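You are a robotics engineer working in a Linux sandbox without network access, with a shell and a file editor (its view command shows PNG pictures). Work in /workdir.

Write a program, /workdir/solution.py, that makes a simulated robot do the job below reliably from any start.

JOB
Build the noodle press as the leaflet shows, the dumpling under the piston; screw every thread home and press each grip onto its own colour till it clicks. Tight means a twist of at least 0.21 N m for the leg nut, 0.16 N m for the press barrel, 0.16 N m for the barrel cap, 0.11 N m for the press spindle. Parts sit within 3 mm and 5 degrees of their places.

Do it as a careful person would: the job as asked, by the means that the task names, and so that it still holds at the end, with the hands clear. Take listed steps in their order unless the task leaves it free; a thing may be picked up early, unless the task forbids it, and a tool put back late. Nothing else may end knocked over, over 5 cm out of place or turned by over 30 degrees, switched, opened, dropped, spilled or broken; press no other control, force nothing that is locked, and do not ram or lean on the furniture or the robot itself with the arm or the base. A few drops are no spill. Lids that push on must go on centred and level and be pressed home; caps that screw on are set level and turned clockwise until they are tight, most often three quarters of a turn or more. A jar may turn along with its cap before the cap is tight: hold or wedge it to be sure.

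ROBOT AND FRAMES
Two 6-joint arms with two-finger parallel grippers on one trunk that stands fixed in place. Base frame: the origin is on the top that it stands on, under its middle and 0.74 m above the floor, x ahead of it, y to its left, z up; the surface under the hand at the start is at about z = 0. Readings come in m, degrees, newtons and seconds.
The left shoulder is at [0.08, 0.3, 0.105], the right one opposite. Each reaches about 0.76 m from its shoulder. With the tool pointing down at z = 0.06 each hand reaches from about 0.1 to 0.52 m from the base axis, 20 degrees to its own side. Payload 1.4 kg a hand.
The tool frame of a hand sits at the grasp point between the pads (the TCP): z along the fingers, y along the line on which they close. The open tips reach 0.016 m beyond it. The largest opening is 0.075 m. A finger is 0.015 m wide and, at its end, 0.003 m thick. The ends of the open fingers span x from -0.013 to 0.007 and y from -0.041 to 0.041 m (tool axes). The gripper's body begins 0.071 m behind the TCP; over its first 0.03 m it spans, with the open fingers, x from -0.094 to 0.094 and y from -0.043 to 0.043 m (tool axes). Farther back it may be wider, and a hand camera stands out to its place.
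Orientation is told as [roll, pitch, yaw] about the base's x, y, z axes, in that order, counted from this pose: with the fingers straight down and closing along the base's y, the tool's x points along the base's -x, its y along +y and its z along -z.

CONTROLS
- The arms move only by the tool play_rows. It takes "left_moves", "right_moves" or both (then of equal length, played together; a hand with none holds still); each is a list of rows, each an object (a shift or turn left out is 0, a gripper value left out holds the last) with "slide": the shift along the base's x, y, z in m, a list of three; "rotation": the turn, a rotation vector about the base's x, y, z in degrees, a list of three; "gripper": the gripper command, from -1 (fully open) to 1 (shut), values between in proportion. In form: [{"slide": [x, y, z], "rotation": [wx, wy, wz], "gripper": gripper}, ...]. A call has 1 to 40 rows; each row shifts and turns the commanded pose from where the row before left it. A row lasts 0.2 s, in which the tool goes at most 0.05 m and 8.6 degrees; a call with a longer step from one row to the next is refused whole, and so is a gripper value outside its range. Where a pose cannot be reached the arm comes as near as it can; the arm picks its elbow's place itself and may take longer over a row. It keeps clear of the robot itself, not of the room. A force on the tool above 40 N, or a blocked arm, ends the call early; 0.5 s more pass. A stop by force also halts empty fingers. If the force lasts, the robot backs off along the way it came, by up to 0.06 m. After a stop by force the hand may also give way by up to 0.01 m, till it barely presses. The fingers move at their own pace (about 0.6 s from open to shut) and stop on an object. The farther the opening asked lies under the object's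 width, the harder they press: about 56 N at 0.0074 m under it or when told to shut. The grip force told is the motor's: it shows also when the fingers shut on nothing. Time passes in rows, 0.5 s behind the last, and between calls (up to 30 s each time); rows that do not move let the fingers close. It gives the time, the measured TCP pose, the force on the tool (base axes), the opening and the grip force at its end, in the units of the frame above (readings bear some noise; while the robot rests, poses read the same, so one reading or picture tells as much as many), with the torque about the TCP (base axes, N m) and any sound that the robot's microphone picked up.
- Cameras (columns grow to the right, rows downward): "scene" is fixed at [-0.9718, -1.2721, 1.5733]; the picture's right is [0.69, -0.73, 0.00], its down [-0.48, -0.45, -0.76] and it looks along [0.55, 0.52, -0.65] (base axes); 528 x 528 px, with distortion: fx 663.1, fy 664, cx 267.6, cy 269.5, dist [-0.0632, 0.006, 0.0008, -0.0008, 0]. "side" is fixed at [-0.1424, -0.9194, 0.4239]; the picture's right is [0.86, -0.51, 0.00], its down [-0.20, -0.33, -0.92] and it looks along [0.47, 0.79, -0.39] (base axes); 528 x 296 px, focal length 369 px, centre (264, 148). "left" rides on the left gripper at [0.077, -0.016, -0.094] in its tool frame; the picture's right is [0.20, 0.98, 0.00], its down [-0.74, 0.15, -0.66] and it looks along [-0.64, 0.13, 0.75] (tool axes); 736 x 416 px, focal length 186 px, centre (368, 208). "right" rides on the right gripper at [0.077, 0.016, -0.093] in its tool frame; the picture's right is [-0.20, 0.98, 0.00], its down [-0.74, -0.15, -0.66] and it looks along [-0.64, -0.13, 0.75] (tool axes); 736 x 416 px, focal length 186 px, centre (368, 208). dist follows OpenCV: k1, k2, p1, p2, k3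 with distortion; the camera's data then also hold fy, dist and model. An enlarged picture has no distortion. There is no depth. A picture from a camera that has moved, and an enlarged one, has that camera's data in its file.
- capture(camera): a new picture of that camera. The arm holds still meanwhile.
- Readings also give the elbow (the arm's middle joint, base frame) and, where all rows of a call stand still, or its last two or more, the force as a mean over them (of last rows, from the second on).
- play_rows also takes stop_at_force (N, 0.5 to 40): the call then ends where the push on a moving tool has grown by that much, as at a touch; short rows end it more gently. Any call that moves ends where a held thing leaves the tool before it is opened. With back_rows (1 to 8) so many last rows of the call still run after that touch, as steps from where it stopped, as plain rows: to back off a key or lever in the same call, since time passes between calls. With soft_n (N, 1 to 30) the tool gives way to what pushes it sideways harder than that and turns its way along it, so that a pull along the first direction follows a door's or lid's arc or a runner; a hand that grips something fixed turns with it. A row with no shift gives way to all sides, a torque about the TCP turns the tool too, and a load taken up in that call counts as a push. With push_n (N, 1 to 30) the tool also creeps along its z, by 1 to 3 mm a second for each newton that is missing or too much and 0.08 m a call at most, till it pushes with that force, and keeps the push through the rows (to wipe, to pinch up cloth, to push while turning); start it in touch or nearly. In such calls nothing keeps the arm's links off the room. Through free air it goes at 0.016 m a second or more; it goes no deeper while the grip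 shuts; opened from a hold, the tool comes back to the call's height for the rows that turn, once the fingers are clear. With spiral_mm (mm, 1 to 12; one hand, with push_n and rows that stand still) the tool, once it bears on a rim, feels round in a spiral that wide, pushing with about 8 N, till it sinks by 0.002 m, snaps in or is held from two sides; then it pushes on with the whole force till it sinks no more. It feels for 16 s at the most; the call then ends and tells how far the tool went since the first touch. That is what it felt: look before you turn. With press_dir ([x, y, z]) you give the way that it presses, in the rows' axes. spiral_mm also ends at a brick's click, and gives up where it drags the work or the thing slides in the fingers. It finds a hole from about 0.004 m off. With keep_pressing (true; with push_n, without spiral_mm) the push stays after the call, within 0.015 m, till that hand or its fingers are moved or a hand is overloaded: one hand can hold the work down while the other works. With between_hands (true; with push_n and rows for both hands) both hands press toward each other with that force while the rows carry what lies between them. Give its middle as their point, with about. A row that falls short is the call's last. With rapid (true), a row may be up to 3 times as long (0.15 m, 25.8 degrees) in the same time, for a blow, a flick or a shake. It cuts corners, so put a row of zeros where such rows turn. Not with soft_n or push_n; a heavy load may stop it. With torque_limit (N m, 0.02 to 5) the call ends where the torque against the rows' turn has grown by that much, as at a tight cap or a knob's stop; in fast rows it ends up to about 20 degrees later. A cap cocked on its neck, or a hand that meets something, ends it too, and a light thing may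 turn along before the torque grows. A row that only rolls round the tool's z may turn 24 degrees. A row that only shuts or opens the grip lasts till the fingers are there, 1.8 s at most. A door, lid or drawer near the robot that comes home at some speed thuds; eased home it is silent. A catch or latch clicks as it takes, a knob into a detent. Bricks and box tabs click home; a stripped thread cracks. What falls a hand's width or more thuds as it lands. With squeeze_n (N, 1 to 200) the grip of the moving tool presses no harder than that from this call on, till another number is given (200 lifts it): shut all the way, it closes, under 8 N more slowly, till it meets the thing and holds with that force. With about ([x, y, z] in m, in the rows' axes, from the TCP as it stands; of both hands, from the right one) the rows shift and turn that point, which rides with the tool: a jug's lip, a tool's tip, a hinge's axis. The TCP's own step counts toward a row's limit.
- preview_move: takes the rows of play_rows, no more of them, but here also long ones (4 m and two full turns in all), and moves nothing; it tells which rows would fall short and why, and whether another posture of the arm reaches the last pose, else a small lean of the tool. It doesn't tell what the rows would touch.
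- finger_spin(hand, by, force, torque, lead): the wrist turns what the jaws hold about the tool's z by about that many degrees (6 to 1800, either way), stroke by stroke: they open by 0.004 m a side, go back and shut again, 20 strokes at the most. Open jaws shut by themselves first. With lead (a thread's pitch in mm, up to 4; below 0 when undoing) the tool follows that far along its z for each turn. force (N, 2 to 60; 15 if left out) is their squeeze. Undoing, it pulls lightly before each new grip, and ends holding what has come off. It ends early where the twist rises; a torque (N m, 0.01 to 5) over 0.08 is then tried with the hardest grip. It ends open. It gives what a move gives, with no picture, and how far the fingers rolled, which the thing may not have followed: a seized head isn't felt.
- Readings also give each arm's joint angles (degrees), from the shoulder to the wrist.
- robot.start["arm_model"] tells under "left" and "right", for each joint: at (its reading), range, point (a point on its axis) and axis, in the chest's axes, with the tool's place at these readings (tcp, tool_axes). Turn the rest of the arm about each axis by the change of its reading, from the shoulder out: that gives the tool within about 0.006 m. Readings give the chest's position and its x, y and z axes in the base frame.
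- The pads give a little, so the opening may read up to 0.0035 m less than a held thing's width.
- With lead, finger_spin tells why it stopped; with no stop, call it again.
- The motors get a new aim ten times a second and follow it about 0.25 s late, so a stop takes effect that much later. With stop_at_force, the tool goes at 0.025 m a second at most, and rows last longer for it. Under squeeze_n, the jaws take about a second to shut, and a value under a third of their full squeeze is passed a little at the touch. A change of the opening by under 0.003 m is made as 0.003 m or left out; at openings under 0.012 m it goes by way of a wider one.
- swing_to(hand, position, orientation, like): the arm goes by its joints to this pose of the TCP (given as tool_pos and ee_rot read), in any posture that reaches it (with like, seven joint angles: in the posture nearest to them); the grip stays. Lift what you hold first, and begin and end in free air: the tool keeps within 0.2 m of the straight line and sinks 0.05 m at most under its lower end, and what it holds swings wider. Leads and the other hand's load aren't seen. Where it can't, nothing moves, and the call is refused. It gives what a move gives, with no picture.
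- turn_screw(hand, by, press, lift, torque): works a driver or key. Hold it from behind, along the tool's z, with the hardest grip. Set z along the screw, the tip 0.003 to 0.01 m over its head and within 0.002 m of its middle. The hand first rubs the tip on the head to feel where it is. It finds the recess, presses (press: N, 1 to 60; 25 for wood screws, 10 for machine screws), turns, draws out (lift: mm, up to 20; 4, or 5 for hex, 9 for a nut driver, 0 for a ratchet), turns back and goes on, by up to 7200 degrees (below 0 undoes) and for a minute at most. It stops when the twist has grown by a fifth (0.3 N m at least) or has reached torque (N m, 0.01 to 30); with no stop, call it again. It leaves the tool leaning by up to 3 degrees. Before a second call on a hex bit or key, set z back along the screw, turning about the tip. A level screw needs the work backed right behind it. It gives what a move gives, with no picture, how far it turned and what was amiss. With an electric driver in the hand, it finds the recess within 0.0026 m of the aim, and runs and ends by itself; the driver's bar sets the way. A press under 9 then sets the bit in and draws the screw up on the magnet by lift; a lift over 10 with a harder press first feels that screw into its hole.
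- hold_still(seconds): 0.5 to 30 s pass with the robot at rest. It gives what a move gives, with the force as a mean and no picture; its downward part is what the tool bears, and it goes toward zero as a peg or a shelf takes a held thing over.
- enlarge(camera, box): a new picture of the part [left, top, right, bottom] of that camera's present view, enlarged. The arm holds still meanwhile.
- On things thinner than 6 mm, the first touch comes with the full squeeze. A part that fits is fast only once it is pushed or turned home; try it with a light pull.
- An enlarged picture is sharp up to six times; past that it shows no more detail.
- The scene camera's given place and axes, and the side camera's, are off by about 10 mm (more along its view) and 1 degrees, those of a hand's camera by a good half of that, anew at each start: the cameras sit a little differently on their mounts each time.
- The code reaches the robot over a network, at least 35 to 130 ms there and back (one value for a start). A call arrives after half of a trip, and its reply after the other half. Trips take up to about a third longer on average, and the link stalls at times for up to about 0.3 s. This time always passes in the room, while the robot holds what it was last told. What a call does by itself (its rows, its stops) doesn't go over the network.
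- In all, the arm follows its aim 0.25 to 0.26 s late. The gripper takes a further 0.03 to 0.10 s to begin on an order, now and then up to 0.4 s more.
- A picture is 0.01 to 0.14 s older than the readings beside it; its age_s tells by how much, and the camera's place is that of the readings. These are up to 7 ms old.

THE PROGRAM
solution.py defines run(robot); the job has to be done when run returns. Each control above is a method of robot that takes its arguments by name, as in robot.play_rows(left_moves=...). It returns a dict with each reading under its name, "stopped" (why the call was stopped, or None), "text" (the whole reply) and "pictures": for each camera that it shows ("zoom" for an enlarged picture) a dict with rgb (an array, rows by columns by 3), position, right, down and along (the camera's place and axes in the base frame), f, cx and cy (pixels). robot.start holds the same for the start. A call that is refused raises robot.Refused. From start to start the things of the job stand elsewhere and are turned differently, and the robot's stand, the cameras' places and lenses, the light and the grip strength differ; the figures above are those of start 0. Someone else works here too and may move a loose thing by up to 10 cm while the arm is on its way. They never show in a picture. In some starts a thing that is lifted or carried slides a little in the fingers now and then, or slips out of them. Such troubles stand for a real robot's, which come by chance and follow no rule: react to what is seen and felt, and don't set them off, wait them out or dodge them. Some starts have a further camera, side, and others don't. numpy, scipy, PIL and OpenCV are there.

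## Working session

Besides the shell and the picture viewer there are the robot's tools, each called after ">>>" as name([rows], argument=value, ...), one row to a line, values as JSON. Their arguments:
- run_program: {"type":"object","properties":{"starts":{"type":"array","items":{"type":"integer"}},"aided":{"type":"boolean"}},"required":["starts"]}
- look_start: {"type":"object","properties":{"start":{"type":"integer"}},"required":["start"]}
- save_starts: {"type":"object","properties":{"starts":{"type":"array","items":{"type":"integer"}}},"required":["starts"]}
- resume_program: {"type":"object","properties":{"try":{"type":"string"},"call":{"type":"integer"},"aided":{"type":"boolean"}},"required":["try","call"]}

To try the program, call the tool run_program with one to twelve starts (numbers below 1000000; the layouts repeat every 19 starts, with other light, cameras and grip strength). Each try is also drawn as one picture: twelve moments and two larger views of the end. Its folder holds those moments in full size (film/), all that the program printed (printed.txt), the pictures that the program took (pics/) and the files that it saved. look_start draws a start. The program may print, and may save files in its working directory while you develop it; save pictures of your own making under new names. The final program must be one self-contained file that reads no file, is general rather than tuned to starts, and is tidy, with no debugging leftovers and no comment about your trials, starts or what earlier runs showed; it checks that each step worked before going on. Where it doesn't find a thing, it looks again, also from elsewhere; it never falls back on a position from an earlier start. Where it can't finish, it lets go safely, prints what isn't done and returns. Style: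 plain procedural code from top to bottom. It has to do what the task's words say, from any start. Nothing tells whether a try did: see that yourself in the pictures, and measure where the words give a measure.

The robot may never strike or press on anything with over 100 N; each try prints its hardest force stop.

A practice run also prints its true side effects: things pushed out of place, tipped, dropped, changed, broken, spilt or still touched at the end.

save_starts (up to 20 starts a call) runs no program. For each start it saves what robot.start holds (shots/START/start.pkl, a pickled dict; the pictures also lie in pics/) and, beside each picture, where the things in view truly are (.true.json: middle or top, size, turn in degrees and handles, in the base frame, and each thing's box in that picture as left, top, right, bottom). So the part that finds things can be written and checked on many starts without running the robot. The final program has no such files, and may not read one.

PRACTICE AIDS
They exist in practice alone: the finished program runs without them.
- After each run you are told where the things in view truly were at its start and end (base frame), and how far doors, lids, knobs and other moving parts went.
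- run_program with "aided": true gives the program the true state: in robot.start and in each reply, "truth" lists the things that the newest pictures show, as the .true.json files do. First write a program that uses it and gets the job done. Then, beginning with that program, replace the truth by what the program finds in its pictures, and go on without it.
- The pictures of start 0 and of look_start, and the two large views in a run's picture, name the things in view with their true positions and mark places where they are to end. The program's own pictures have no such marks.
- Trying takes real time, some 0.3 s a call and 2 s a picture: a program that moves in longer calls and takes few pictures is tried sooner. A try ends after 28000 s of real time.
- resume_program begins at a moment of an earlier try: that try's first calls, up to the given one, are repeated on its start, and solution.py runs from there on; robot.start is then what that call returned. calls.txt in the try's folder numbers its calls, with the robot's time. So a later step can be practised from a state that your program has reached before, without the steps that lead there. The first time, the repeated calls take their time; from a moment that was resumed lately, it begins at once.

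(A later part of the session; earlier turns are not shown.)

```bash
cd /workdir && cat src/p7*.py
```

```text
# ---------------------------------------------------------------- taking and setting down

OPENING = 14 * MM
SEEN = 0.45
BULK = hand_balls(0.02)[::2]
GRASPS = {  # pads' place (x, y) and heights on the part, width, directions, side tilt, dislike
    "dish": [((0, 50), (19,), 2, (0,), -33, 0)],
    "leg": [((0, 0), (52, 60), 14, (0,), 0, 0)],
    "plate": [((0, 0), (18.5, 21), 62, range(0, 120, 15), 0, 0), ((0, 52), (9, 11), 26, (90, 270), 0, 1)],
    "nut": [((0, 0), (10.5, 12), 27, (0,), 0, 0)],
    "die": [((0, 0), (15, 17), 54, (0,), 0, 0)],
    "barrel": [((0, 0), (36, 48, 62), 55, (0,), 0, 0)],
    "dumpling": [((0, 0), (31,), 42, (0,), 0, 0)],
    "piston": [((0, 0), (25, 27), 16, (0,), 0, 0)],
    "cap": [((0, 0), (22, 24), 31, (0,), 0, 0), ((0, 0), (10,), 62, (0,), 0, 0.3)],
    "spindle": [((0, 0), (56,), 16, (0, 180), 0, 0)],
}
GIRTHS = {  # the heights and widths at which a part that is tipped over can be held from any side
    "leg": ((52, 14), (62, 14), (34, 14), (12, 14), (86, 8)), "nut": ((9, 27), (6, 27)), "die": ((7.5, 54),),
    "barrel": ((48, 55), (64, 55), (32, 55)), "dumpling": ((18, 42),), "piston": ((5, 48), (22, 16)),
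    "cap": ((6.5, 62), (20, 31)), "spindle": ((28, 12), (14, 12), (42, 12)),
    "red grip": ((17, 20.6), (10, 20.6)), "green grip": ((17, 20.6), (10, 20.6))}
LENGTHS = {"nut": 14, "red grip": 28, "green grip": 28}


def grasps_of(entries):
    """The tool's poses in the part's frame, the widths between the pads, and how little each is liked."""
    tools, widths, dislikes = [], [], []
    tilts = np.arange(-30, 70, 7.5)
    for place, heights, width, yaws, side_tilt, dislike in entries:
        for rank, height in enumerate(heights):
            for yaw in yaws:
                tools.append(pose(np.array([*place, height]) * MM) @ spin(2, yaw * DEG) @ spin(0, side_tilt * DEG)
                             @ spin(1, -tilts * DEG) @ DOWNWARD @ pose(-PAD))
                widths.append(np.full(len(tilts), width * MM))
                dislikes.append(dislike + 0.3 * rank + np.abs(tilts) / 60)
    return np.concatenate(tools), np.concatenate(widths), np.concatenate(dislikes)


def grasps_all_round(name):
    """The same for a part that is tipped over."""
    tools, widths, dislikes = [], [], []
    tilts = np.arange(-180, 180, 7.5)
    for shy in (0, 2.5, 5):
        hand = raised(shy * MM) @ DOWNWARD @ pose(-PAD)
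        for rank, (height, width) in enumerate(GIRTHS[kind_of(name)]):
            for yaw in (90, 270) if name == "spindle" else (0,):
                tools.append(raised(height * MM) @ spin(2, yaw * DEG) @ spin(1, -tilts * DEG) @ hand)
                widths.append(np.full(len(tilts), width * MM))
                dislikes.append(0.2 * rank + shy / 8 + np.abs(tilts - 60) / 120)
        if kind_of(name) in LENGTHS:
            tools.append(raised(LENGTHS[kind_of(name)] / 2 * MM) @ spin(0, np.array([90, -90]) * DEG) @ hand)
            widths.append(np.full(2, LENGTHS[kind_of(name)] * MM))
            dislikes.append(np.full(2, 0.6 + shy / 8))
    return np.concatenate(tools), np.concatenate(widths), np.concatenate(dislikes)


def likenesses(name):
    """The turns that leave a part as it was."""
    turns = spin(2, np.arange(0, 360, 360 / (SHAPES[kind_of(name)]["repeats"] or 24)) * DEG)
    return np.concatenate([turns, turns @ raised(36 * MM) @ DOWNWARD]) if name == "dumpling" else turns


def height_over_table(tools, balls):
    return (tools[..., 2, :3] @ balls[:, :3].T + tools[..., 2, 3:] - balls[:, 3]).min(axis=-1)


def strain(side, tools):
    """How awkward tool poses are for an arm; infinite where it can't take them."""
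    joints = joints_for(side, tools, roughly=True)
    room, reach = joint_room(joints), length(tools[..., :2, 3] - ROOT[side][:2])
    cost = np.exp(-np.maximum(room, 0) / (8 * DEG)) + 0.25 * joints[..., 5] ** 2 + 0.8 * joints[..., 4] ** 2
    cost += (np.maximum(joints[..., 2] - 52 * DEG, 0) / (20 * DEG)) ** 2 + (np.maximum(reach - 0.35, 0) / 0.12) ** 2
    return np.where((room > 1.5 * DEG) & (height_over_table(tools, BULK) > -3 * MM), cost, np.inf)


def drawn_back(tools, distance):
    return tools @ raised(-distance)


def back_off_distance(name, grasp):
    """How far the open hand has to go back along its fingers to be clear of the part."""
    return np.clip(0.028 - apply(inverse(grasp), parts[name]["corners"])[:, 2].min(), 0.035, 0.07)


def path_cost(side, tools):
    """The strain of the worst of the poses along the first axis."""
    return strain(side, tools).max(axis=0)


def open_gap(width):
    return min(width + OPENING, WIDEST)


def release_gap(name, width):
    """The barrel leaves the fingers little room to open."""
    return min(width + (4.5 if name in ("dumpling", "piston") else 11) * MM, WIDEST)


def lift_of(name):
    return 0.04 if belief["parent"][name] else 0.025


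def pick_poses(name, tools):
    return np.array([tools, drawn_back(tools, 0.025), drawn_back(tools, 0.05), raised(lift_of(name)) @ tools])


def place_poses(tools, frames, rise, sweep):
    """The tool where it sets a part down, as it then draws back or turns the part, and where it came from."""
    after = [frames @ spin(2, -share * sweep) @ inverse(frames) @ tools if sweep else drawn_back(tools, 0.04 * share)
             for share in (0.5, 1)]
    return np.array([tools, *after, raised(rise) @ tools])


def crowding(side, paths, gap, skip=()):
    """What each path (the poses along the first axis) costs for lack of room; infinite where the arm would touch."""
    room = clearance(side, joints_for(side, paths), gap, skip=[OTHER[side], *skip])
    return np.where(room.min(axis=0) > 0.7 * MM, np.exp(-room.min(axis=0) / (1.5 * MM)) + np.exp(-room[-1] / (8 * MM)), np.inf)


def plan_move(name, goals, rise, sweep=0.0, sides=SIDES):
    """The cheapest arm and grasp, as a tool pose in the part's frame, that takes the part to one of the goals."""
    upright = lean(where(name) @ likenesses(name)).min() < 25 * DEG and lean(goals).min() < 25 * DEG
    all_round = kind_of(name) in GIRTHS and not (upright and kind_of(name) in GRASPS)
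    grasps, widths, dislikes = grasps_all_round(name) if all_round else grasps_of(GRASPS[kind_of(name)])
    dislikes += rig["unrest"] * chance.random(len(dislikes))
    turned_grasps = likenesses(name)[None] @ grasps[:, None]
    picks = pick_poses(name, where(name) @ turned_grasps)
    places = place_poses(goals[None] @ grasps[:, None], goals[None], rise, sweep)
    best = {"cost": np.inf}
    for side in sides:
        pick_costs, place_costs = 0.5 * path_cost(side, picks), path_cost(side, places)
        pick_costs += rig["unrest"] * (chance.random(pick_costs.shape[1]) + chance.random())
        bounds = pick_costs.min(axis=1) + place_costs.min(axis=1) + dislikes
        for number in np.argsort(bounds):
            if not bounds[number] < best["cost"] - 0.3:
                break
            gap, ways = open_gap(widths[number]), np.argsort(place_costs[number])[:12]
            pick_costs[number] += crowding(side, picks[:3, number], gap)
            if pick_costs[number].min() == np.inf:
                continue
            cramped = crowding(side, places[:, number, ways], release_gap(name, widths[number]), [name])
            place_cost = (place_costs[number, ways] + cramped).min()
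            costs = pick_costs[number] + place_cost + dislikes[number]
            for way in np.argsort(costs):
                if costs[way] < best["cost"] and permitted(side, picks[2::-1, number, way], gap + 4 * MM):
                    best = {"side": side, "grasp": turned_grasps[number, way], "width": widths[number], "gap": gap,
                            "cost": costs[way], "placing": place_cost + dislikes[number]}
    return best if best["cost"] < np.inf else None


def crooked_grasps(side, name, straight, gap):
    """Bends these grasps a little, round by round, to find room for the hand; tells the best with what they are worth."""
    limits = np.array([5 * MM, 0, 2 * MM, 28 * DEG, 4 * DEG, 28 * DEG])
    skews = chance.uniform(-1, 1, (len(straight), 6))
    for _ in range(3):
        grasps = straight @ pose(PAD) @ nudge(skews * limits) @ pose(-PAD)
        paths = pick_poses(name, where(name) @ grasps)[:3]
        kept = np.flatnonzero(path_cost(side, paths) < np.inf)[:800]
        if not len(kept):
            return
        room = clearance(side, joints_for(side, paths[:, kept]), gap, skip=[OTHER[side]]).min(axis=0)
        worth = np.minimum(room / MM, 2.5) - 0.7 * length(skews[kept]) ** 2
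        yield worth.max(), grasps[kept[worth.argmax()]]
        chosen = np.repeat(kept[np.argsort(-worth)[:20]], 20)
        straight, skews = straight[chosen], np.clip(skews[chosen] + 0.25 * chance.normal(size=(len(chosen), 6)), -1, 1)


def plan_rescue(name):
    """Any grasp at all that gets hold of an awkwardly lying part."""
    grasps, widths, _ = grasps_all_round(name) if kind_of(name) in GIRTHS else grasps_of(GRASPS[kind_of(name)])
    plans = []
    for side in SIDES:
        for width in np.unique(widths):
            straight = chance.choice(likenesses(name), 12000) @ chance.choice(grasps[widths == width], 12000)
            gap = min(width + chance.uniform(6, 12) * MM, WIDEST)
            plans += [{"side": side, "grasp": grasp, "width": width, "gap": gap, "cost": chance.random() * rig["unrest"] - worth,
                       "crooked": True} for worth, grasp in crooked_grasps(side, name, straight, gap) if worth > -4]
    for plan in sorted(plans, key=lambda one: one["cost"]):
        if permitted(plan["side"], pick_poses(name, where(name) @ plan["grasp"])[2::-1], plan["gap"] + 4 * MM):
            return plan
    raise Trouble("no grasp was found")


def settle(side, tool, near=0.5 * MM):
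    """Brings the tool to a true pose close by, making up for the joints' friction."""
    for _ in range(3):
        miss = twist_of(inverse(where(side)) @ tool)
        if length(miss[:3]) < near and length(miss[3:]) < near / 0.08:
            return
        play(side, joints_for(side, tool), 0.5)


def inspect(side, *names, around=None):
    """Fits the named parts, and others that show, in a close-up; tells how well the named ones matched."""
    picture = close_up(side, np.vstack([corners_of(name) for name in names]) if around is None else around, 1.5)
    matches = track_all(picture, dict.fromkeys(names)) if picture else {}
    return [matches.get(name) or 0.0 for name in names]


def fresh_view(first, name):
    """Takes the first arm's camera, or else the other's, to a fresh view of the part; tells which, if any."""
    points = apply(where(name), np.vstack(parts[name]["edges"])[::3, :3])
    steep = (68, 90) if belief["parent"][name] == "barrel" and name != "cap" else (25, 85)
    nearest = 0.11 + max(rig["floor"] - middle_of(name)[2], 0)
    for side, farthest in ((first, nearest + 0.11), (first, nearest + 0.2), (OTHER[first], nearest + 0.2)):
        park(OTHER[side])
        choices = np.vstack([viewpoints(side, middle_of(name), (nearest, farthest), steep) for _ in range(2)])
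        choices = choices[np.argsort(length(choices - arms[side]["joints"]))[:50]]
        eyes = (true_chain(side, choices)[:, 6] @ belief["value"][side + " camera"])[:, :3, 3]
        shown = np.array([np.mean(~hidden_by_parts(eye, points)) for eye in eyes])
        for index in np.argsort(-shown / (1 + 0.15 * length(choices - arms[side]["joints"])))[:3]:
            if travel(side, choices[index]):
                return side
    return None


def look_from_elsewhere(side, name):
    """Tells how well the part matches in a fresh view."""
    side = fresh_view(side, name)
    return inspect(side, belief["parent"][name] or name, name, around=corners_of(name))[1] if side else 0.0


def confirm(side, name):
    """Makes sure that a part which the hand has let go of shows where it is believed to be."""
    if inspect(side, belief["parent"][name] or name, name, around=corners_of(name))[1] > SEEN:
        return
    withdraw(side)
    for slack in (1, 3):
        doubt(name, slack * spread(1, 1, 1.5, 2))
        if look_from_elsewhere(side, name) > SEEN:
            return
    lose(name)
    raise Trouble("it is not where it was put")


def wrong_way_round(side, name):
    """Whether a close-up shows that the part lies the other way round; the belief then follows."""
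    picture = close_up(side, corners_of(name), 1.9) if name != "dumpling" else None
    if picture is None:
        return False
    scores = []
    for _ in range(2):
        result = fit_loosely(name, picture, spread(2.5, 2.5, 2, 2)) or {"match": 0, "extent": 0}
        edges = result["extent"] * max(result["match"] - 0.35, 0)
        scores.append(pin_colours(picture, where(name)) if name == "spindle" else edges)
        turn_round(name)
    if scores[1] < (scores[0] + 0.35 if name == "spindle" else 1.07 * scores[0] + 1):
        return False
    turn_round(name)
    loosen(name, spread(2.5, 2.5, 2, 2))
    track(name, picture)
    return True


def grip_part(side, name, plan):
    """Shuts the hand on the part; the dumpling is squashed only so far that it keeps no dent."""
    soft = name == "dumpling"
    set_gap(side, plan["width"] - 5.5 * MM if soft else 0, squeeze_n=200)
    if arms[side]["grip"] < 1 if soft else abs(arms[side]["gap"] - plan["width"] + 1.5 * MM) > 4 * MM:
        doubt(name, spread(3, 1, 1, 3))
        raise Trouble("the fingers did not close on it")
    doubt(name, np.array([0.5 * MM, 2 * MM, 0.5 * MM, 1.5 * DEG, 1 * DEG, 2 * DEG]), plan["grasp"] @ pose(PAD))
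    rig["last rest"][name] = belief["parent"][name], belief["value"][name]
    attach(name, side)
    arms[side]["held width"] = plan["width"]


def note_squared(side, name, grasp):
    """Takes in that the pads have centred the part between them, and have squared it up if its sides are flat."""
    flat = (0.25 if kind_of(name) == "leg" else 1.5) * DEG
    if name not in ("dish", "dumpling"):
        constrain(name, side, inverse(grasp), np.array([0.1, 0.3 * MM, 0.1, flat, 1, flat]), grasp @ pose(PAD))


def check_held(side, name, match):
    """Makes sure that the part shows in the hand, if need be where it has slid or swung to."""
    for _ in range(2):
        if match > SEEN - 0.1:
            return
        loosen(name, np.array([8 * MM, 1 * MM, 8 * MM, 2 * DEG, 25 * DEG, 2 * DEG]))
        match = inspect(side, name)[0]
    if match < SEEN and arms[side]["grip"] < 1:
        lose(name)
    if match < SEEN:
        raise Trouble("it does not show in the hand")


def approach(name, plan):
    """Brings the open hand before the part and makes sure that the part is still there."""
    side, grasp = plan["side"], plan["grasp"]
    back = back_off_distance(name, grasp)
    park(OTHER[side])
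    set_gap(side, plan["gap"], squeeze_n=200)
    while back > 0.02 and strain(side, drawn_back(where(name) @ grasp, back)) == np.inf:
        back -= 0.005
    if not travel(side, joints_for(side, drawn_back(where(name) @ grasp, back))):
        raise Trouble("the way to it is blocked")
    look_round(side, LOOSE_PARTS)
    if name in parts and inspect(side, name)[0] < 0.4:
        lose(name)
    if name not in parts or length(miss_of(side, drawn_back(where(name) @ grasp, back))[:3]) > 0.02:
        raise Trouble("it is no longer where it was")
    if (name in rig["last seen"] or "grip" in name) and wrong_way_round(side, name):
        raise Trouble("it lies the other way round")
    path = pick_poses(name, where(name) @ grasp)[2::-1]
    if clearance(side, joints_for(side, path), plan["gap"], skip=[name]).min() < (-5 if "crooked" in plan else -1.5) * MM:
        raise Trouble("something is in the hand's way")
    if not permitted(side, path, plan["gap"]):
        raise Trouble("the hand would come too near the robot's body")
    settle(side, drawn_back(where(name) @ grasp, back), 1.5 * MM)


def take(name, plan):
    """Picks the part up as planned."""
    side, grasp, lift = plan["side"], plan["grasp"], lift_of(name)
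    approach(name, plan)
    if slide_to(side, drawn_back(where(name) @ grasp, 0.008), 0.4) or length(arms[side]["force"]) > 18:
        raise Trouble("the hand met something")
    inspect(side, name)
    slide_to(side, where(name) @ grasp, 0.3)
    settle(side, where(name) @ grasp, 0.8 * MM)
    grip_part(side, name, plan)
    inspect(side, name)
    lifted = raised(lift) @ where(side)
    upward = "crooked" not in plan and permitted(side, lifted[None], arms[side]["gap"])
    slide_to(side, lifted if upward else raised(3 * MM) @ drawn_back(where(side), 0.045), 0.3)
    if "crooked" in plan:
        loosen(name, spread(2, 2, 10, 10))
    else:
        doubt(name, spread(0.3, 0.3, 0.7, 0.7))
        note_squared(side, name, grasp)
    check_held(side, name, inspect(side, name)[0])


def reachable_goals(side, name, goals, rise, sweep=0.0):
    """The numbers of the goals to which the held part can be taken, the handiest first."""
    places = place_poses(tool_for(name, goals), goals, rise, sweep)
    costs = path_cost(side, places) + rig["unrest"] * chance.random(len(goals))
    ways = np.argsort(costs)[:24]
    room = clearance(side, joints_for(side, places[:, ways]), arms[side]["gap"] + 0.006).min(axis=0)
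    costs = np.where(room > -1.5 * MM, costs[ways] + np.exp(-room.clip(-0.01) / (1.5 * MM)), np.inf)
    return ways[np.argsort(costs)[:np.isfinite(costs).sum()]]


def hover(side, name, goals, rise, sweep=0.0):
    """Carries the held part to that height over the best of the goals and tells which."""
    for way in reachable_goals(side, name, goals, rise, sweep)[:3]:
        if travel(side, joints_for(side, raised(rise) @ tool_for(name, goals[way]))):
            doubt(name, spread(0.2, 0.2, 0.5, 0.5))
            return way
    raise Trouble("its place can't be reached with this grasp")


def tool_for(name, frame):
    """The tool's pose that puts the held part at this one."""
    return frame @ inverse(belief["value"][name])


def miss_of(name, frame):
    """What the part lacks of being at this pose, along and about the pose's axes."""
    return twist_of(inverse(frame) @ where(name))


def let_go(side, name, holder):
    """Opens the hand; the part stays with the holder, or on the table."""
    attach(name, holder)
    set_gap(side, release_gap(name, arms[side]["held width"]), squeeze_n=200)


def draw_back(side, back=0.04):
    """Takes the hand back along its fingers, and on till it has room."""
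    while back > 0.005 and strain(side, drawn_back(where(side), back)) == np.inf:
        back -= 0.005
    slide_to(side, drawn_back(where(side), back), 0.5)
    get_clear(side)


def lower(side, name, frame):
    """Lowers the held part till it is at that pose or sits on something, or till the camera is about to."""
    for _ in range(12):
        above = (where(name) - frame)[2, 3]
        step = min(above + 1.2 * MM, 4.5 * MM)
        if height_over_table(where(side), CAMERA_BALLS) < step - 2 * MM:
            return
        slide_to(side, raised(-step) @ where(side), 0.1)
        if above < 3.3 * MM or above - (where(name) - frame)[2, 3] < 0.3 * step:
            return


def withdraw(side):
    """Takes a hand away from whatever it is near."""
    if held_by(side):
        for _ in range(4):
            if room_at(side, arms[side]["joints"][None])[0] < 4 * MM:
                slide_to(side, raised(0.015) @ where(side), 0.3)
        get_clear(side)
    elif room_at(side, arms[side]["joints"][None])[0] < 0.7 * TRAVEL_ROOM or arms[side]["grip"] > 2:
        set_gap(side, min(arms[side]["gap"] + 0.012, WIDEST), squeeze_n=200)
        draw_back(side)


def free_places(name, sides):
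    """Bare places on the table for the part, those that are handiest for these arms first."""
    cells = np.stack(np.meshgrid(np.arange(0.06, 0.44, 0.02), np.arange(-0.6, 0.6, 0.02), 0), axis=-1).reshape(-1, 3)
    room = np.min([distance_to(model, apply(inverse(where(other)), cells + 0.005 * UP))
                   for other, model in parts.items() if other != name], axis=0)
    room = np.minimum(room, length(cells - where("base")[:3, 3]) - 0.125) - parts[name]["radius"]
    on_mat = (length(cells[:, None] - rig["mat"]) < parts[name]["radius"] + 0.012).sum(axis=1) > 2
    reaches = np.array([length((cells - ROOT[side])[:, :2]) for side in sides])
    costs = np.square(np.maximum(reaches - 0.26, 0.2 - reaches).clip(0) / 0.12).sum(axis=0) + 2 * np.exp(-room / 0.025)
    costs += chance.uniform(0, 0.3, len(cells))
    usable = np.flatnonzero((room > 0.015) & ~on_mat)
    return cells[usable[np.argsort(costs[usable])]]


def come_to_rest(name, frame):
    """The pose in which a part comes to lie that is let go on the table at this one."""
    rests = spin(0, np.array(TIPS[kind_of(name)]) * DEG)[:, None] @ likenesses(name)
    top = max(rests[..., 2, :3].reshape(-1, 3) @ frame[:3, :3].T, key=lambda direction: direction[2])
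    rocked = Rotation.align_vectors(UP, top)[0].as_matrix() @ frame[:3, :3]
    return pose(apply(frame, parts[name]["middle"]) * [1, 1, 0]) @ on_table(name, pose(axes=rocked))


def set_down(side, name, frames):
    """Sets the held part down on the table at the best of these poses."""
    frame = frames[hover(side, name, frames, 0.02)]
    inspect(side, name)
    slide_to(side, tool_for(name, raised(5 * MM) @ frame), 0.3)
    lower(side, name, frame)
    let_go(side, name, None)
    draw_back(side)
    believe(name, come_to_rest(name, where(name)), FIXED)
    loosen(name, spread(2.5, 0.3, 0.3, 3))
    confirm(side, name)


def put_aside(side, name):
    """Sets the held part down on a bare place: in a way that it can rest if the hand allows that, else as it is held."""
    places = pose(free_places(name, [side])[:24:4])[:, None, None]
    rests = np.array([frame for _, frame in resting_poses(name, True)])
    as_held = spin(2, np.arange(0, 360, 15) * DEG) @ on_table(name, pose(axes=where(name)[:3, :3]))
    frames = (places @ rests[:, None] @ likenesses(name)).reshape(-1, 4, 4)
    if not len(reachable_goals(side, name, frames, 0.02)):
        frames = (places @ as_held).reshape(-1, 4, 4)
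    set_down(side, name, frames)
```

```bash
cd /workdir && cat src/p8*.py src/p9*.py
```

```text
# ---------------------------------------------------------------- putting parts in

ENTRIES = {
    # heights over the seat in mm at which the part meets its mouth and at which the hand has taken it far enough,
    # the radius of the fit (below 0 if the part has the hole), and the tilt in degrees with which it is worked in
    "dish": (3.5, 0, 40, 0),
    "leg": (22, 0, 9.9, 15),
    "plate": (25.6, 0, -4.75, 0),
    "nut": (15.6, 7, -4, 12),
    "die": (7, 0, 27, 6),
    "barrel": (7, 5.6, -31, 6),
    "dumpling": (75, 54, 21, 0),
    "piston": (39, 2, 24, 7),
    "cap": (10, 8, -28, 6),
    "spindle": (21, 18, 6, 0),
    "red grip": (17.7, 4, -3.8, 12),
    "green grip": (17.7, 4, -3.8, 12),
}


def move_part(side, name, frames, pace=0.5):
    """Takes the held part through these poses."""
    return play(side, joints_for(side, tool_for(name, frames)), pace)


def tipped(name, mouth, azimuth, shift, height, share=1.0):
    """The part over its mouth, tipped toward the azimuth, its lowest point that far past the wall and that high."""
    radius, tilt = ENTRIES[kind_of(name)][2:]
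    toe = pose([abs(radius) * MM, 0, 0])
    return (mouth @ spin(2, azimuth) @ pose([np.sign(radius) * shift, 0, height]) @ toe @ spin(1, share * tilt * DEG)
            @ inverse(toe) @ spin(2, -azimuth))


def tip_in(side, name, mouth, azimuth):
    """Dips one edge of the part past the rim, slides it against the wall and stands the part up."""
    radius, tilt = ENTRIES[kind_of(name)][2:]
    aside, dip = min(3.5, 0.5 * abs(radius)) * MM, min(2.2, abs(radius) * tilt * DEG) * MM
    for height in (7 * MM, 2.5 * MM, -dip):
        move_part(side, name, tipped(name, mouth, azimuth, -aside, height))
    move_part(side, name, tipped(name, mouth, azimuth, 5 * MM, -dip), 0.08)
    upright = [tipped(name, mouth, azimuth, 4.5 * MM, -dip - (1 - share) * 2 * MM, share) for share in (0.5, 0)]
    move_part(side, name, np.array([*upright, mouth @ raised(-5 * MM)]), 0.3)


def tipping_ways(side, name, mouth):
    """The azimuths toward which the part can be tipped, the easiest first; a grip must not push the spindle loose."""
    azimuths = np.arange(45, 405, 90 if kind_of(name) == "leg" else 30) * DEG
    if "grip" in name:
        pushes = -(mouth @ spin(2, azimuths))[:, :3, 0]
        azimuths = azimuths[np.cross((mouth - where("spindle"))[:3, 3], pushes)[:, 2] < 0.012]
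    tools = tool_for(name, np.array([[tipped(name, mouth, one, shift, -2 * MM) for one in azimuths] for shift in (-4 * MM, 6 * MM)]))
    costs = path_cost(side, tools)
    room = clearance(side, joints_for(side, tools[0]), arms[side]["gap"])
    return [azimuths[index] for index in np.argsort(costs) if costs[index] < np.inf and room[index] > -0.5 * MM]


def work_down(side, name, frame):
    """Lowers a part that has entered, and rocks a leg or the plate where it jams on the way."""
    lower(side, name, frame)
    for _ in range(3 * (kind_of(name) in ("leg", "plate"))):
        jammed = 2 * MM < miss_of(name, frame)[2] < (ENTRIES[kind_of(name)][0] - 4) * MM
        if not jammed or height_over_table(where(side), CAMERA_BALLS) < 4 * MM:
            return
        angles = np.linspace(0, 4 * np.pi, 25)[1:]
        sway = np.c_[np.cos(angles), np.sin(angles), -angles / 8, np.sin(angles), np.cos(angles), np.sin(angles / 2)]
        move_part(side, name, where(name) @ nudge(sway * spread(2, 2, 1.5, 1)), 0.25)
        lower(side, name, frame)


def slack_of(name):
    """How far off its seat's axis a part may seem to be when it has gone in."""
    return {"dish": 3.5, "dumpling": 4, "piston": 2}.get(name, 1.4) * MM


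def aim_at(side, name, mouth, attempt, felt):
    """Where to try the mouth this time; pictures err most along the line of sight, which the rim's felt height shows."""
    sight = mouth[:3, 3] - where(side + " camera")[:3, 3]
    sight /= length(sight)
    unsure = min(attempt, 4) / 4
    deeper = felt * sight[2] / max(sight[2] ** 2, 0.25) * chance.uniform(1 - unsure, 1) + chance.normal() * unsure * 0.8 * MM
    aside = chance.normal(size=6) * unsure * spread(0.5, 0, 0, min(1.5, 0.04 / parts[name]["girth"]))
    return pose(deeper * sight) @ mouth @ nudge(aside)


def push_in(side, name, mouth):
    """Centres the part over the mouth and lowers it straight; a level hand, as on a grip, gives way the most."""
    move_part(side, name, mouth @ raised(5 * MM))
    settle(side, tool_for(name, mouth @ raised(2 * MM)), 0.7 * MM)
    move_part(side, name, mouth @ raised((-8 if "grip" in name else -4.5) * MM), 0.05)
    if name == "spindle":
        move_part(side, name, mouth @ raised(-4 * MM) @ spin(2, -np.array([5, 10, 15, 20]) * DEG), 0.5)


def holds_fast(side):
    """Pulls lightly, and tells whether the held part has caught in its thread."""
    heights = []
    for _ in range(3):
        slide_to(side, raised(2.5 * MM) @ where(side), 0.1)
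        heights.append(where(side)[2, 3])
    if heights[-1] - heights[0] > 3 * MM:
        return False
    slide_to(side, raised(-1 * MM) @ where(side), 0.1)
    return True


def enter(side, name, holder, seat):
    """Works the held part into the mouth over its seat, as far as the hand can take it; tells whether it went in."""
    height, enough, _, tilt = ENTRIES[kind_of(name)]
    shallow = height - enough < 3.2
    by_turns = shallow or "grip" in name
    felt = 0.0
    for attempt in range(8):
        mouth = aim_at(side, name, where(holder) @ seat @ raised(height * MM), attempt, felt)
        if strain(side, tool_for(name, mouth @ raised(-5 * MM))) == np.inf:
            break
        ways = tipping_ways(side, name, mouth) if tilt and not (by_turns and attempt % 2 == 0) else []
        if ways:
            tip_in(side, name, mouth, ways[attempt // (1 + by_turns) % min(len(ways), 4)])
        else:
            push_in(side, name, mouth)
        doubt("base", spread(0.4, 0, 0, 0.2))
        for needed in (2.5 * MM, 0.8 * MM):
            if miss_of(name, mouth)[2] < -needed and not shallow:
                work_down(side, name, where(holder) @ seat @ raised(enough * MM))
                if miss_of(name, mouth)[2] < -6.5 * MM and length(miss_of(name, mouth)[:2]) < 5 * MM:
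                    return True
            look_at_fit(side, name, holder, seat)
            mouth = where(holder) @ seat @ raised(height * MM)
            miss = miss_of(name, mouth)
            centred = length(miss[:2]) < slack_of(name) * (1 + attempt / 6)
            if centred and name != "spindle" and miss[2] < (0 if shallow else -min(6, 0.6 * (height - enough))) * MM:
                return True
            if shallow or not centred or miss[2] > -0.8 * MM:
                break
        if kind_of(name) in THREADS and holds_fast(side):
            return True
        felt = np.clip(miss[2] + 0.4 * MM, -2 * MM, 2 * MM)
        slide_to(side, raised(8 * MM - miss_of(name, mouth)[2]) @ where(side), 0.2)
        look_at_fit(side, name, holder, seat)
    slide_to(side, raised(0.025) @ where(side), 0.2)
    return False


def look_at_fit(side, name, holder, seat):
    around = np.vstack([corners_of(name), apply(where(holder) @ seat, parts[name]["corners"])])
    matches = inspect(side, holder, name, around=around)
    if rig["base astray"] and matches[0] < SEEN:
        lose("base")
        raise Trouble("the base is no longer where it was")
    check_held(side, name, matches[1])


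# ---------------------------------------------------------------- screwing

THREADS = {  # the pitch in mm, and the grasps for turning
    "nut": (1.25, [((0, 0), (12,), 27, (0,), 0, 0)]),
    "barrel": (2, [((0, 0), (36,), 55, (0,), 0, 0)]),
    "cap": (2, [((0, 0), (3,), 62, (0,), 0, 0)]),
    "spindle": (4, [((x, 0), (55.5,), 16.5, (0, 180), tilt, abs(tilt) / 45 + abs(x) / 40)
                    for x in (0, -17, 17) for tilt in (-42, -32, -22, -12, 0, 12, 22, 32, 42)]),
}
TIGHT = 0.5  # N m: more than any of the threads needs, by more than the joints' friction adds to the reading
STROKE_STEP = 5 * DEG
NIP = 3 * DEG


def pitch_of(name):
    """How far the part sinks as it is turned by one radian."""
    return THREADS[kind_of(name)][0] * MM / (2 * np.pi)


def sweeps_of(free):
    """How far clockwise a stroke can go from each step of a full turn, given at which steps the hand is free."""
    sweeps, count = np.zeros(free.shape), free.shape[-1]
    for index in range(2 * count - 1, -1, -1):
        sweeps[..., index % count] = free[..., index % count] * (sweeps[..., (index + 1) % count] + STROKE_STEP)
    return sweeps - STROKE_STEP


def joints_round(side, name, grasps):
    return joints_for(side, where(name) @ spin(2, -np.arange(0, 2 * np.pi, STROKE_STEP)) @ grasps[..., None, :, :])


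def free_sweeps(side, name, grasp, gap):
    joints = joints_round(side, name, grasp)
    return sweeps_of((joint_room(joints) > 4 * DEG) & (clearance(side, joints, gap, skip=[name, OTHER[side]]) > 0))


def plan_stroke(side, name):
    """The grasp, in the part's frame, from which the hand can turn the part farthest."""
    grasps, widths, dislikes = grasps_of(THREADS[kind_of(name)][1])
    starts = slice(1 if parts[name]["repeats"] else None)
    if name == "spindle":
        balls = moved_balls(grasps, np.vstack([hand_balls(widths[0] + more) for more in (5 * MM, OPENING)]))
        rooms = distance_to(parts[name], balls[..., :3].reshape(-1, 3)).reshape(len(grasps), -1) - balls[..., 3]
        dislikes = dislikes + 9 * (rooms.min(axis=1) < 0.4 * MM)
    bounds = sweeps_of(joint_room(joints_round(side, name, grasps)) > 4 * DEG)[:, starts].max(axis=1) - 0.3 * dislikes
    best = {"worth": -np.inf}
    for number in np.argsort(-bounds)[:12]:
        if bounds[number] > best["worth"]:
            sweeps = free_sweeps(side, name, grasps[number], open_gap(widths[number]))[starts]
            plan = {"grasp": spin(2, -sweeps.argmax() * STROKE_STEP) @ grasps[number], "width": widths[number],
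                    "sweep": sweeps.max(), "worth": sweeps.max() - 0.3 * dislikes[number]}
            best = max(best, plan, key=lambda one: one["worth"])
    return best


def wind(side, name, angle, pace, lead=0.0, **options):
    """Turns the part on clockwise, the motors being ahead by the lead; tells how far it went and what stopped it."""
    frame, tool, joints = where(name), where(side), arms[side]["joints"]
    angles = lead + np.linspace(0, angle, 3 + int(abs(angle) / STROKE_STEP))[1:]
    tools = frame @ raised(-angles * pitch_of(name)) @ spin(2, -angles) @ inverse(frame) @ tool
    stopped = play(side, joints_for(side, tools), pace, **options)
    rough = (joints - arms[side]["joints"])[[0, 5]].sum()
    done = rough - heading(spin(2, rough) @ where(side) @ inverse(tool))
    if belief["parent"][name] != side:
        belief["value"][name] = belief["value"][name] @ raised(-done * pitch_of(name)) @ spin(2, -done)
        doubt(name, spread(0.05, 0.3, 0.1, 4))
    return done, stopped


def swing_back(side, name, plan):
    """Opens the hand and takes it to the stroke's start: round the part if that way is free."""
    here, gap, start = inverse(where(name)) @ where(side), open_gap(plan["width"]), where(name) @ plan["grasp"]
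    angle = heading(plan["grasp"] @ inverse(here)) % (2 * np.pi)
    angle -= 2 * np.pi * (angle > 300 * DEG)
    shares = np.linspace(0, 1, 3 + int(abs(angle) / STROKE_STEP))[1:]
    joints = joints_for(side, where(name) @ spin(2, shares * angle) @ between(here, spin(2, -angle) @ plan["grasp"], shares))
    smooth = np.abs(np.diff(joints, axis=0)).max() < 25 * DEG
    if smooth and length(apply(here, PAD) - apply(plan["grasp"], PAD)) < 0.03 and clearance(side, joints, gap)[len(joints) // 8:].min() > -0.5 * MM:
        stopped = play(side, joints, 2.4, gap=gap, squeeze_n=200)
    else:
        set_gap(side, max(gap, arms[side]["gap"]), squeeze_n=200)
        get_clear(side)
        set_gap(side, gap)
        stopped = not come_to(side, start)
    if stopped:
        raise Trouble("the hand could not get round it")
    miss = miss_of(side, start)
    if abs(miss[2]) > 1.5 * MM or length(miss[:2]) > 3 * MM:
        settle(side, start, 1.5 * MM)


def twist_on(side, name):
    """The torque with which the hand turns the part clockwise about its own axis."""
    return (arms[side]["torque"] + np.cross((where(side) - where(name))[:3, 3], arms[side]["force"]))[2]


def tighten(side, name, sweep, twist=TIGHT):
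    """Turns the seated part on in small steps, with the hardest grip; tells whether the twist was reached."""
    set_gap(side, 0, squeeze_n=200)
    lead = 0.0
    for _ in range(min(round(sweep / NIP), 20)):
        done, stopped = wind(side, name, NIP, 0.3, lead)
        lead += NIP - done
        if stopped or twist_on(side, name) > twist:
            return not stopped
    return False


def note_coaxial(name, holder, seat):
    """Takes in that the part is on its seat's axis, at whatever height and turn."""
    here = inverse(where(holder) @ seat) @ where(name)
    constrain(name, holder, seat @ raised(here[2, 3]) @ spin(2, heading(here)), spread(0.3, 100, 0.5, 100))


def height_in_thread(side, name, holder, seat):
    """Looks at the part and tells how far it is above its seat."""
    confirm(side, name)
    miss = miss_of(name, where(holder) @ seat)
    if length(miss[:2]) > 2.5 * MM or lean(inverse(where(holder) @ seat) @ where(name)) > 4 * DEG:
        raise Trouble("it does not sit in its thread")
    note_coaxial(name, holder, seat)
    return miss[2]


def screw_home(side, name, holder, seat):
    """Turns a part that sits in its thread, stroke by stroke, till it is seated and tight."""
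    if plan_stroke(OTHER[side], name)["worth"] > 1.3 * max(plan_stroke(side, name)["worth"], 0) + 15 * DEG:
        withdraw(side)
        side = OTHER[side]
    park(OTHER[side])
    travel_left = ENTRIES[kind_of(name)][1] * MM / pitch_of(name) + 4 * np.pi
    stopped = None
    for stroke in range(60):
        if stroke % 2 == 0 or stopped or name == "spindle":
            height = height_in_thread(side, name, holder, seat)
        plan = plan_stroke(side, name)
        if plan["worth"] < 5 * DEG or travel_left < 0:
            break
        swing_back(side, name, plan)
        if stopped and height < 2.5 * MM:
            if tighten(side, name, plan["sweep"]):
                withdraw(side)
                return
            stopped, travel_left = None, travel_left - np.pi
            continue
        squeeze = np.clip(0.54 / plan["width"], 9, 20)
        done, stopped = wind(side, name, plan["sweep"], 2.4, gap=0, squeeze_n=squeeze, torque_limit=0.13)
        travel_left -= max(done, np.pi / 2)
        if stopped:
            set_gap(side, open_gap(plan["width"]), squeeze_n=200)
    raise Trouble("it did not come tight")
```

```bash
cd /workdir && cat src/pa*.py
```

```text
# ---------------------------------------------------------------- the job

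STEPS = (  # the leaflet's order: each part, what it goes on, and its seat's height there in mm
    ("dish", "base", 14), ("leg 1", "base", 14), ("leg 2", "base", 14), ("leg 3", "base", 14), ("plate", "base", 84.4),
    ("nut 1", "leg 1", 80.4), ("nut 2", "leg 2", 80.4), ("nut 3", "leg 3", 80.4), ("die", "plate", 10),
    ("barrel", "plate", 10), ("dumpling", "barrel", 3), ("piston", "barrel", 39), ("cap", "barrel", 68),
    ("spindle", "cap", 6), ("red grip", "spindle", 61.3), ("green grip", "spindle", 61.3))
PINCH_GAP = 0.06
PINCHED = 0.0364
HANDY = 1.7
ATTEMPTS = 12


def seats_of(name, height):
    """The poses in its holder's frame at which the part is in place."""
    if "grip" in name:
        return pose([PIN_X[name.split()[0]] * MM, 0, height * MM]) @ likenesses(name)
    if "leg" not in name:
        return raised(height * MM) @ likenesses("nut" if name in ("spindle", "dumpling") else name)
    sockets = spin(2, LEG_ANGLES) @ pose([0.08, 0, height * MM])
    taken = [belief["value"][other][:2, 3] for other in rig["done"] if "leg" in other]
    return np.concatenate([socket @ likenesses(name) for socket in sockets
                           if all(length(socket[:2, 3] - place) > 0.03 for place in taken)])


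def seat_under(name, holder, seats):
    """The seat on which the part sits, or in whose thread; None if it is elsewhere."""
    offsets = inverse(where(holder) @ seats) @ where(name)
    best = np.argmin(length(offsets[:, :3, 3]) + 0.01 * np.abs(heading(offsets)))
    centred = length(offsets[best, :2, 3]) < (4 if name in ("dish", "dumpling") else 2.5) * MM
    highest = ENTRIES[kind_of(name)][0] + (2.5 if name == "spindle" else 0.5) if kind_of(name) in THREADS else 10 if "grip" in name else 2.5
    entered = offsets[best, 2, 3] < highest * MM
    return seats[best] if centred and entered and lean(offsets[best]) < 5 * DEG else None


def goals_of(name, holder, seats):
    """Where the hand has to take the part, from how far above it comes, and how far it then has to turn it."""
    mouth, release = ENTRIES[kind_of(name)][:2]
    sweep = {"nut": 30, "barrel": 60, "cap": 60, "spindle": 30}.get(kind_of(name), 0) * DEG
    return where(holder) @ seats @ raised(release * MM), (mouth - release + 12) * MM, sweep


def plan_from(name, frame, goals):
    """The plan to take the part to the goals, if it lay at this pose."""
    value, parent = belief["value"][name], belief["parent"][name]
    belief["value"][name], belief["parent"][name] = frame, None
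    plan = plan_move(name, *goals)
    belief["value"][name], belief["parent"][name] = value, parent
    return plan


def nearest_arm(point):
    return "left" if point[1] > 0 else "right"


def handy_rests(name, goals, limit):
    """Poses on the table, each with those that look the same, from which the part can be taken handily to the goals."""
    places = free_places(name, [nearest_arm(middle_of(name)), nearest_arm(where("base")[:3, 3])])
    fallen = lean(where(name) @ likenesses(name)).min() > 25 * DEG
    tips = [tip for tip in TIPS[kind_of(name)] if tip == 0 or fallen and tip * DEG < max(100 * DEG, lean(where(name)) + 0.3)]
    tips = tips or TIPS[kind_of(name)]
    for number, place in enumerate(places[:80:2]):
        rests = [frame for tip, frame in resting_poses(name, True) if tip == tips[number % len(tips)]]
        rest = rests[chance.integers(len(rests))]
        onward = plan_from(name, pose(place) @ rest, goals)
        if onward and onward["placing"] < min(limit, HANDY + 0.1 * number) and onward["cost"] < 2 * HANDY + 0.1 * number:
            leans = (0, -9, 9) if lean(rest) > 45 * DEG and name != "spindle" else (0,)
            frames = [pose(place) @ on_table(name, pose(axes=rest[:3, :3]) @ spin(0, one * DEG)) for one in leans]
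            yield np.concatenate([frame @ likenesses(name) for frame in frames])


def plan_shift(name, goals, limit, depth=2):
    """A plan, with its poses, to set the part down where it can be taken on to the goals, if need be by more shifts."""
    plans, beyond_reach = [], []
    for _, frames in zip(range(10), handy_rests(name, goals, limit)):
        plan = plan_move(name, frames, 0.02)
        if plan and plan["cost"] < 2 * HANDY:
            return plan, frames
        plans += [(plan, frames)] if plan else []
        beyond_reach.append(frames)
    if depth and beyond_reach and not plans:
        return plan_shift(name, (np.concatenate(beyond_reach[:3]), 0.02), np.inf, depth - 1)
    return min(plans, key=lambda one: one[0]["cost"], default=(None, None))


def bring(name, holder, seats):
    """Gets the part into a hand and over one of its seats; tells the arm and that seat."""
    plan = plan_move(name, *goals_of(name, holder, seats))
    for shifts in range(4):
        if plan and plan["cost"] + plan["placing"] < (3 + shifts) * HANDY and plan["placing"] < (1 + shifts / 2) * HANDY:
            break
        shift, frames = plan_shift(name, goals_of(name, holder, seats), plan["placing"] - 0.7 if plan else np.inf)
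        if shift:
            take(name, shift)
            set_down(shift["side"], name, frames)
        elif plan:
            break
        else:
            rescue = plan_rescue(name)
            take(name, rescue)
            put_aside(rescue["side"], name)
        plan = plan_move(name, *goals_of(name, holder, seats))
    if plan is None:
        raise Trouble("no grasp was found")
    take(name, plan)
    for _ in range(3):
        in_hand = belief["value"][name]
        seat = seats[hover(plan["side"], name, *goals_of(name, holder, seats))]
        look_at_fit(plan["side"], name, holder, seat)
        if length(twist_of(inverse(in_hand) @ belief["value"][name])[3:]) < 8 * DEG:
            break
    return plan["side"], seat


def plan_pinch(name):
    """The arm and the grasp with which a level hand has one finger over a grip and the other under the bar."""
    ways = spin(2, np.arange(0, 360, 7.5) * DEG)[:, None] @ spin(0, np.array([90, -90]) * DEG)
    grasps = (raised(10 * MM) @ ways @ pose(-PAD / 2)).reshape(-1, 4, 4)
    paths = pick_poses(name, where(name) @ grasps)[:3]
    costs = np.array([path_cost(side, paths) + crowding(side, paths, PINCH_GAP) for side in SIDES])
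    costs += rig["unrest"] * chance.random(costs.shape)
    for arm, way in zip(*np.unravel_index(np.argsort(costs, axis=None)[:20], costs.shape)):
        if costs[arm, way] < np.inf and permitted(SIDES[arm], paths[::-1, way], PINCH_GAP):
            return SIDES[arm], grasps[way]
    raise Trouble("the hand can't get at it")


def press_home(name):
    """Squeezes a grip down its pin till it clicks, and with that hold makes sure that the spindle is still tight."""
    side, grasp = plan_pinch(name)
    park(OTHER[side])
    set_gap(side, PINCH_GAP, squeeze_n=200)
    if not travel(side, joints_for(side, drawn_back(where(name) @ grasp, 0.05))):
        raise Trouble("the way to it is blocked")
    for back in (0.03, 0.0):
        if min(inspect(side, "spindle", name)) < SEEN - 0.1:
            confirm(side, name)
            raise Trouble("it does not show well")
        slide_to(side, drawn_back(where(name) @ grasp, back), 0.3)
        settle(side, drawn_back(where(name) @ grasp, back), 1 * MM + back / 30)
    set_gap(side, 0)
    if abs(arms[side]["gap"] - PINCHED) < 3 * MM:
        tighten(side, "spindle", 8 * NIP, 0.33)
    set_gap(side, PINCH_GAP)
    doubt(name, spread(0.1, 3, 0.5, 0))
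    draw_back(side)
    confirm(side, name)
    if not rig["clicked"]:
        raise Trouble("it did not click")


def put_in(name, holder, seats):
    """Takes the part as far into its place as the hand can, and lets go; tells the arm."""
    rig["clicked"] = False
    side, seat = bring(name, holder, seats)
    if "grip" in name and wrong_way_round(side, holder):
        raise Trouble("the pins stand the other way round")
    if not enter(side, name, holder, seat):
        raise Trouble("it did not go in")
    if name == "dumpling":
        settle(side, tool_for(name, where(holder) @ seat @ raised(ENTRIES[name][1] * MM)))
    let_go(side, name, holder)
    doubt("base", spread(0.4, 0, 0, 0.2))
    fall = miss_of(name, where(holder) @ seat)[2] / MM - ENTRIES[kind_of(name)][1]
    doubt(name, spread(3, max(1.5, 0.7 * fall), 2, 2))
    note_coaxial(name, holder, seat)
    if name == "dumpling":
        believe(name, seat, spread(2, 0.5, 0.5, 1), holder)
    if kind_of(name) not in THREADS:
        draw_back(side)
    confirm(side, name)
    return side


def find(name, holder, seats):
    """Looks for a part that is not where it was: where it may have dropped back or in, then all over the table."""
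    last = rig["last seen"].get(name, where("base"))[:3, 3]
    seat = seats[np.argmin(length((where(holder) @ seats)[:, :3, 3] - last))]
    guesses = [(holder, seat @ raised(ENTRIES[kind_of(name)][1] * MM * (kind_of(name) in THREADS)))]
    rig["floor"] = 0.1
    for parent, frame in guesses + [rig["last rest"][name]] if name in rig["last rest"] else ():
        if name not in parts and length(((where(parent) @ frame)[:3, 3] - last)[:2]) < 0.04:
            add_part(name, frame, spread(2, 1, 1.5, 3), parent)
            if look_from_elsewhere(nearest_arm(last), name) < SEEN + 0.15:
                del parts[name]
    if name in parts:
        return
    reach, views = 0.1 + 0.12 * rig["unrest"], round(2 + 5 * rig["unrest"])
    if not explore([name], last * [1, 1, 0], reach, views, fallen=True) and not comb(name, last * [1, 1, 0], 3):
        raise Trouble("it was not found")
    side = fresh_view(nearest_arm(middle_of(name)), name)
    match = inspect(side, name)[0] if side else 1.0
    if (inspect(side, name)[0] if side and wrong_way_round(side, name) else match) < SEEN + 0.1:
        del parts[name]
        raise Trouble("what was taken for it is something else")


def recover():
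    """Frees both hands after a step that went wrong."""
    for side in SIDES:
        withdraw(side)
        for name in held_by(side):
            put_aside(side, name)


def install(name, holder, height):
    """Does one step of the leaflet, trying again after any trouble; tells whether it is done."""
    for attempt in range(ATTEMPTS):
        rig["unrest"] = 0.4 * attempt
        try:
            if attempt:
                recover()
            if "base" not in parts:
                rig["floor"] = 0.1
                find_base()
            seats, side = seats_of(name, height), nearest_arm(middle_of("base"))
            if name not in parts:
                find(name, holder, seats)
            elif attempt and belief["parent"][name] == holder:
                doubt("base", spread(1.5, 0, 0, 0.7))
                doubt(name, spread(1, 1, 1, 2))
                look_from_elsewhere(side, name)
            rig["floor"] = 0.0
            if seat_under(name, holder, seats) is None:
                side = put_in(name, holder, seats)
            seat = seat_under(name, holder, seats)
            if seat is None:
                raise Trouble("it does not sit in its place")
            if kind_of(name) in THREADS:
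                screw_home(side, name, holder, seat)
            if "grip" in name:
                press_home(name)
            rig["done"].append(name)
            return True
        except Exception as trouble:
            print(f"{name}: {trouble}")
    return False


def leave():
    """Sets down what is still held and takes both hands away from the press."""
    for _ in range(3):
        try:
            recover()
            if all([park(side) for side in SIDES]):
                return
        except Exception as trouble:
            print(f"leaving: {trouble}")


def get_ready():
    """Takes stock, anew after any trouble; tells whether that worked."""
    for attempt in range(4):
        try:
            if attempt:
                recover()
            take_stock()
            return True
        except Exception as trouble:
            print(f"looking round: {trouble}")
    return False


def run(robot):
    wake(robot)
    for step in STEPS if get_ready() else ():
        if not install(*step) and "grip" not in step[0]:
            break
    leave()
    missing = [name for name, _, _ in STEPS if name not in rig["done"]]
    print("Not done: " + ", ".join(missing) if missing else "The press is built.")
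```

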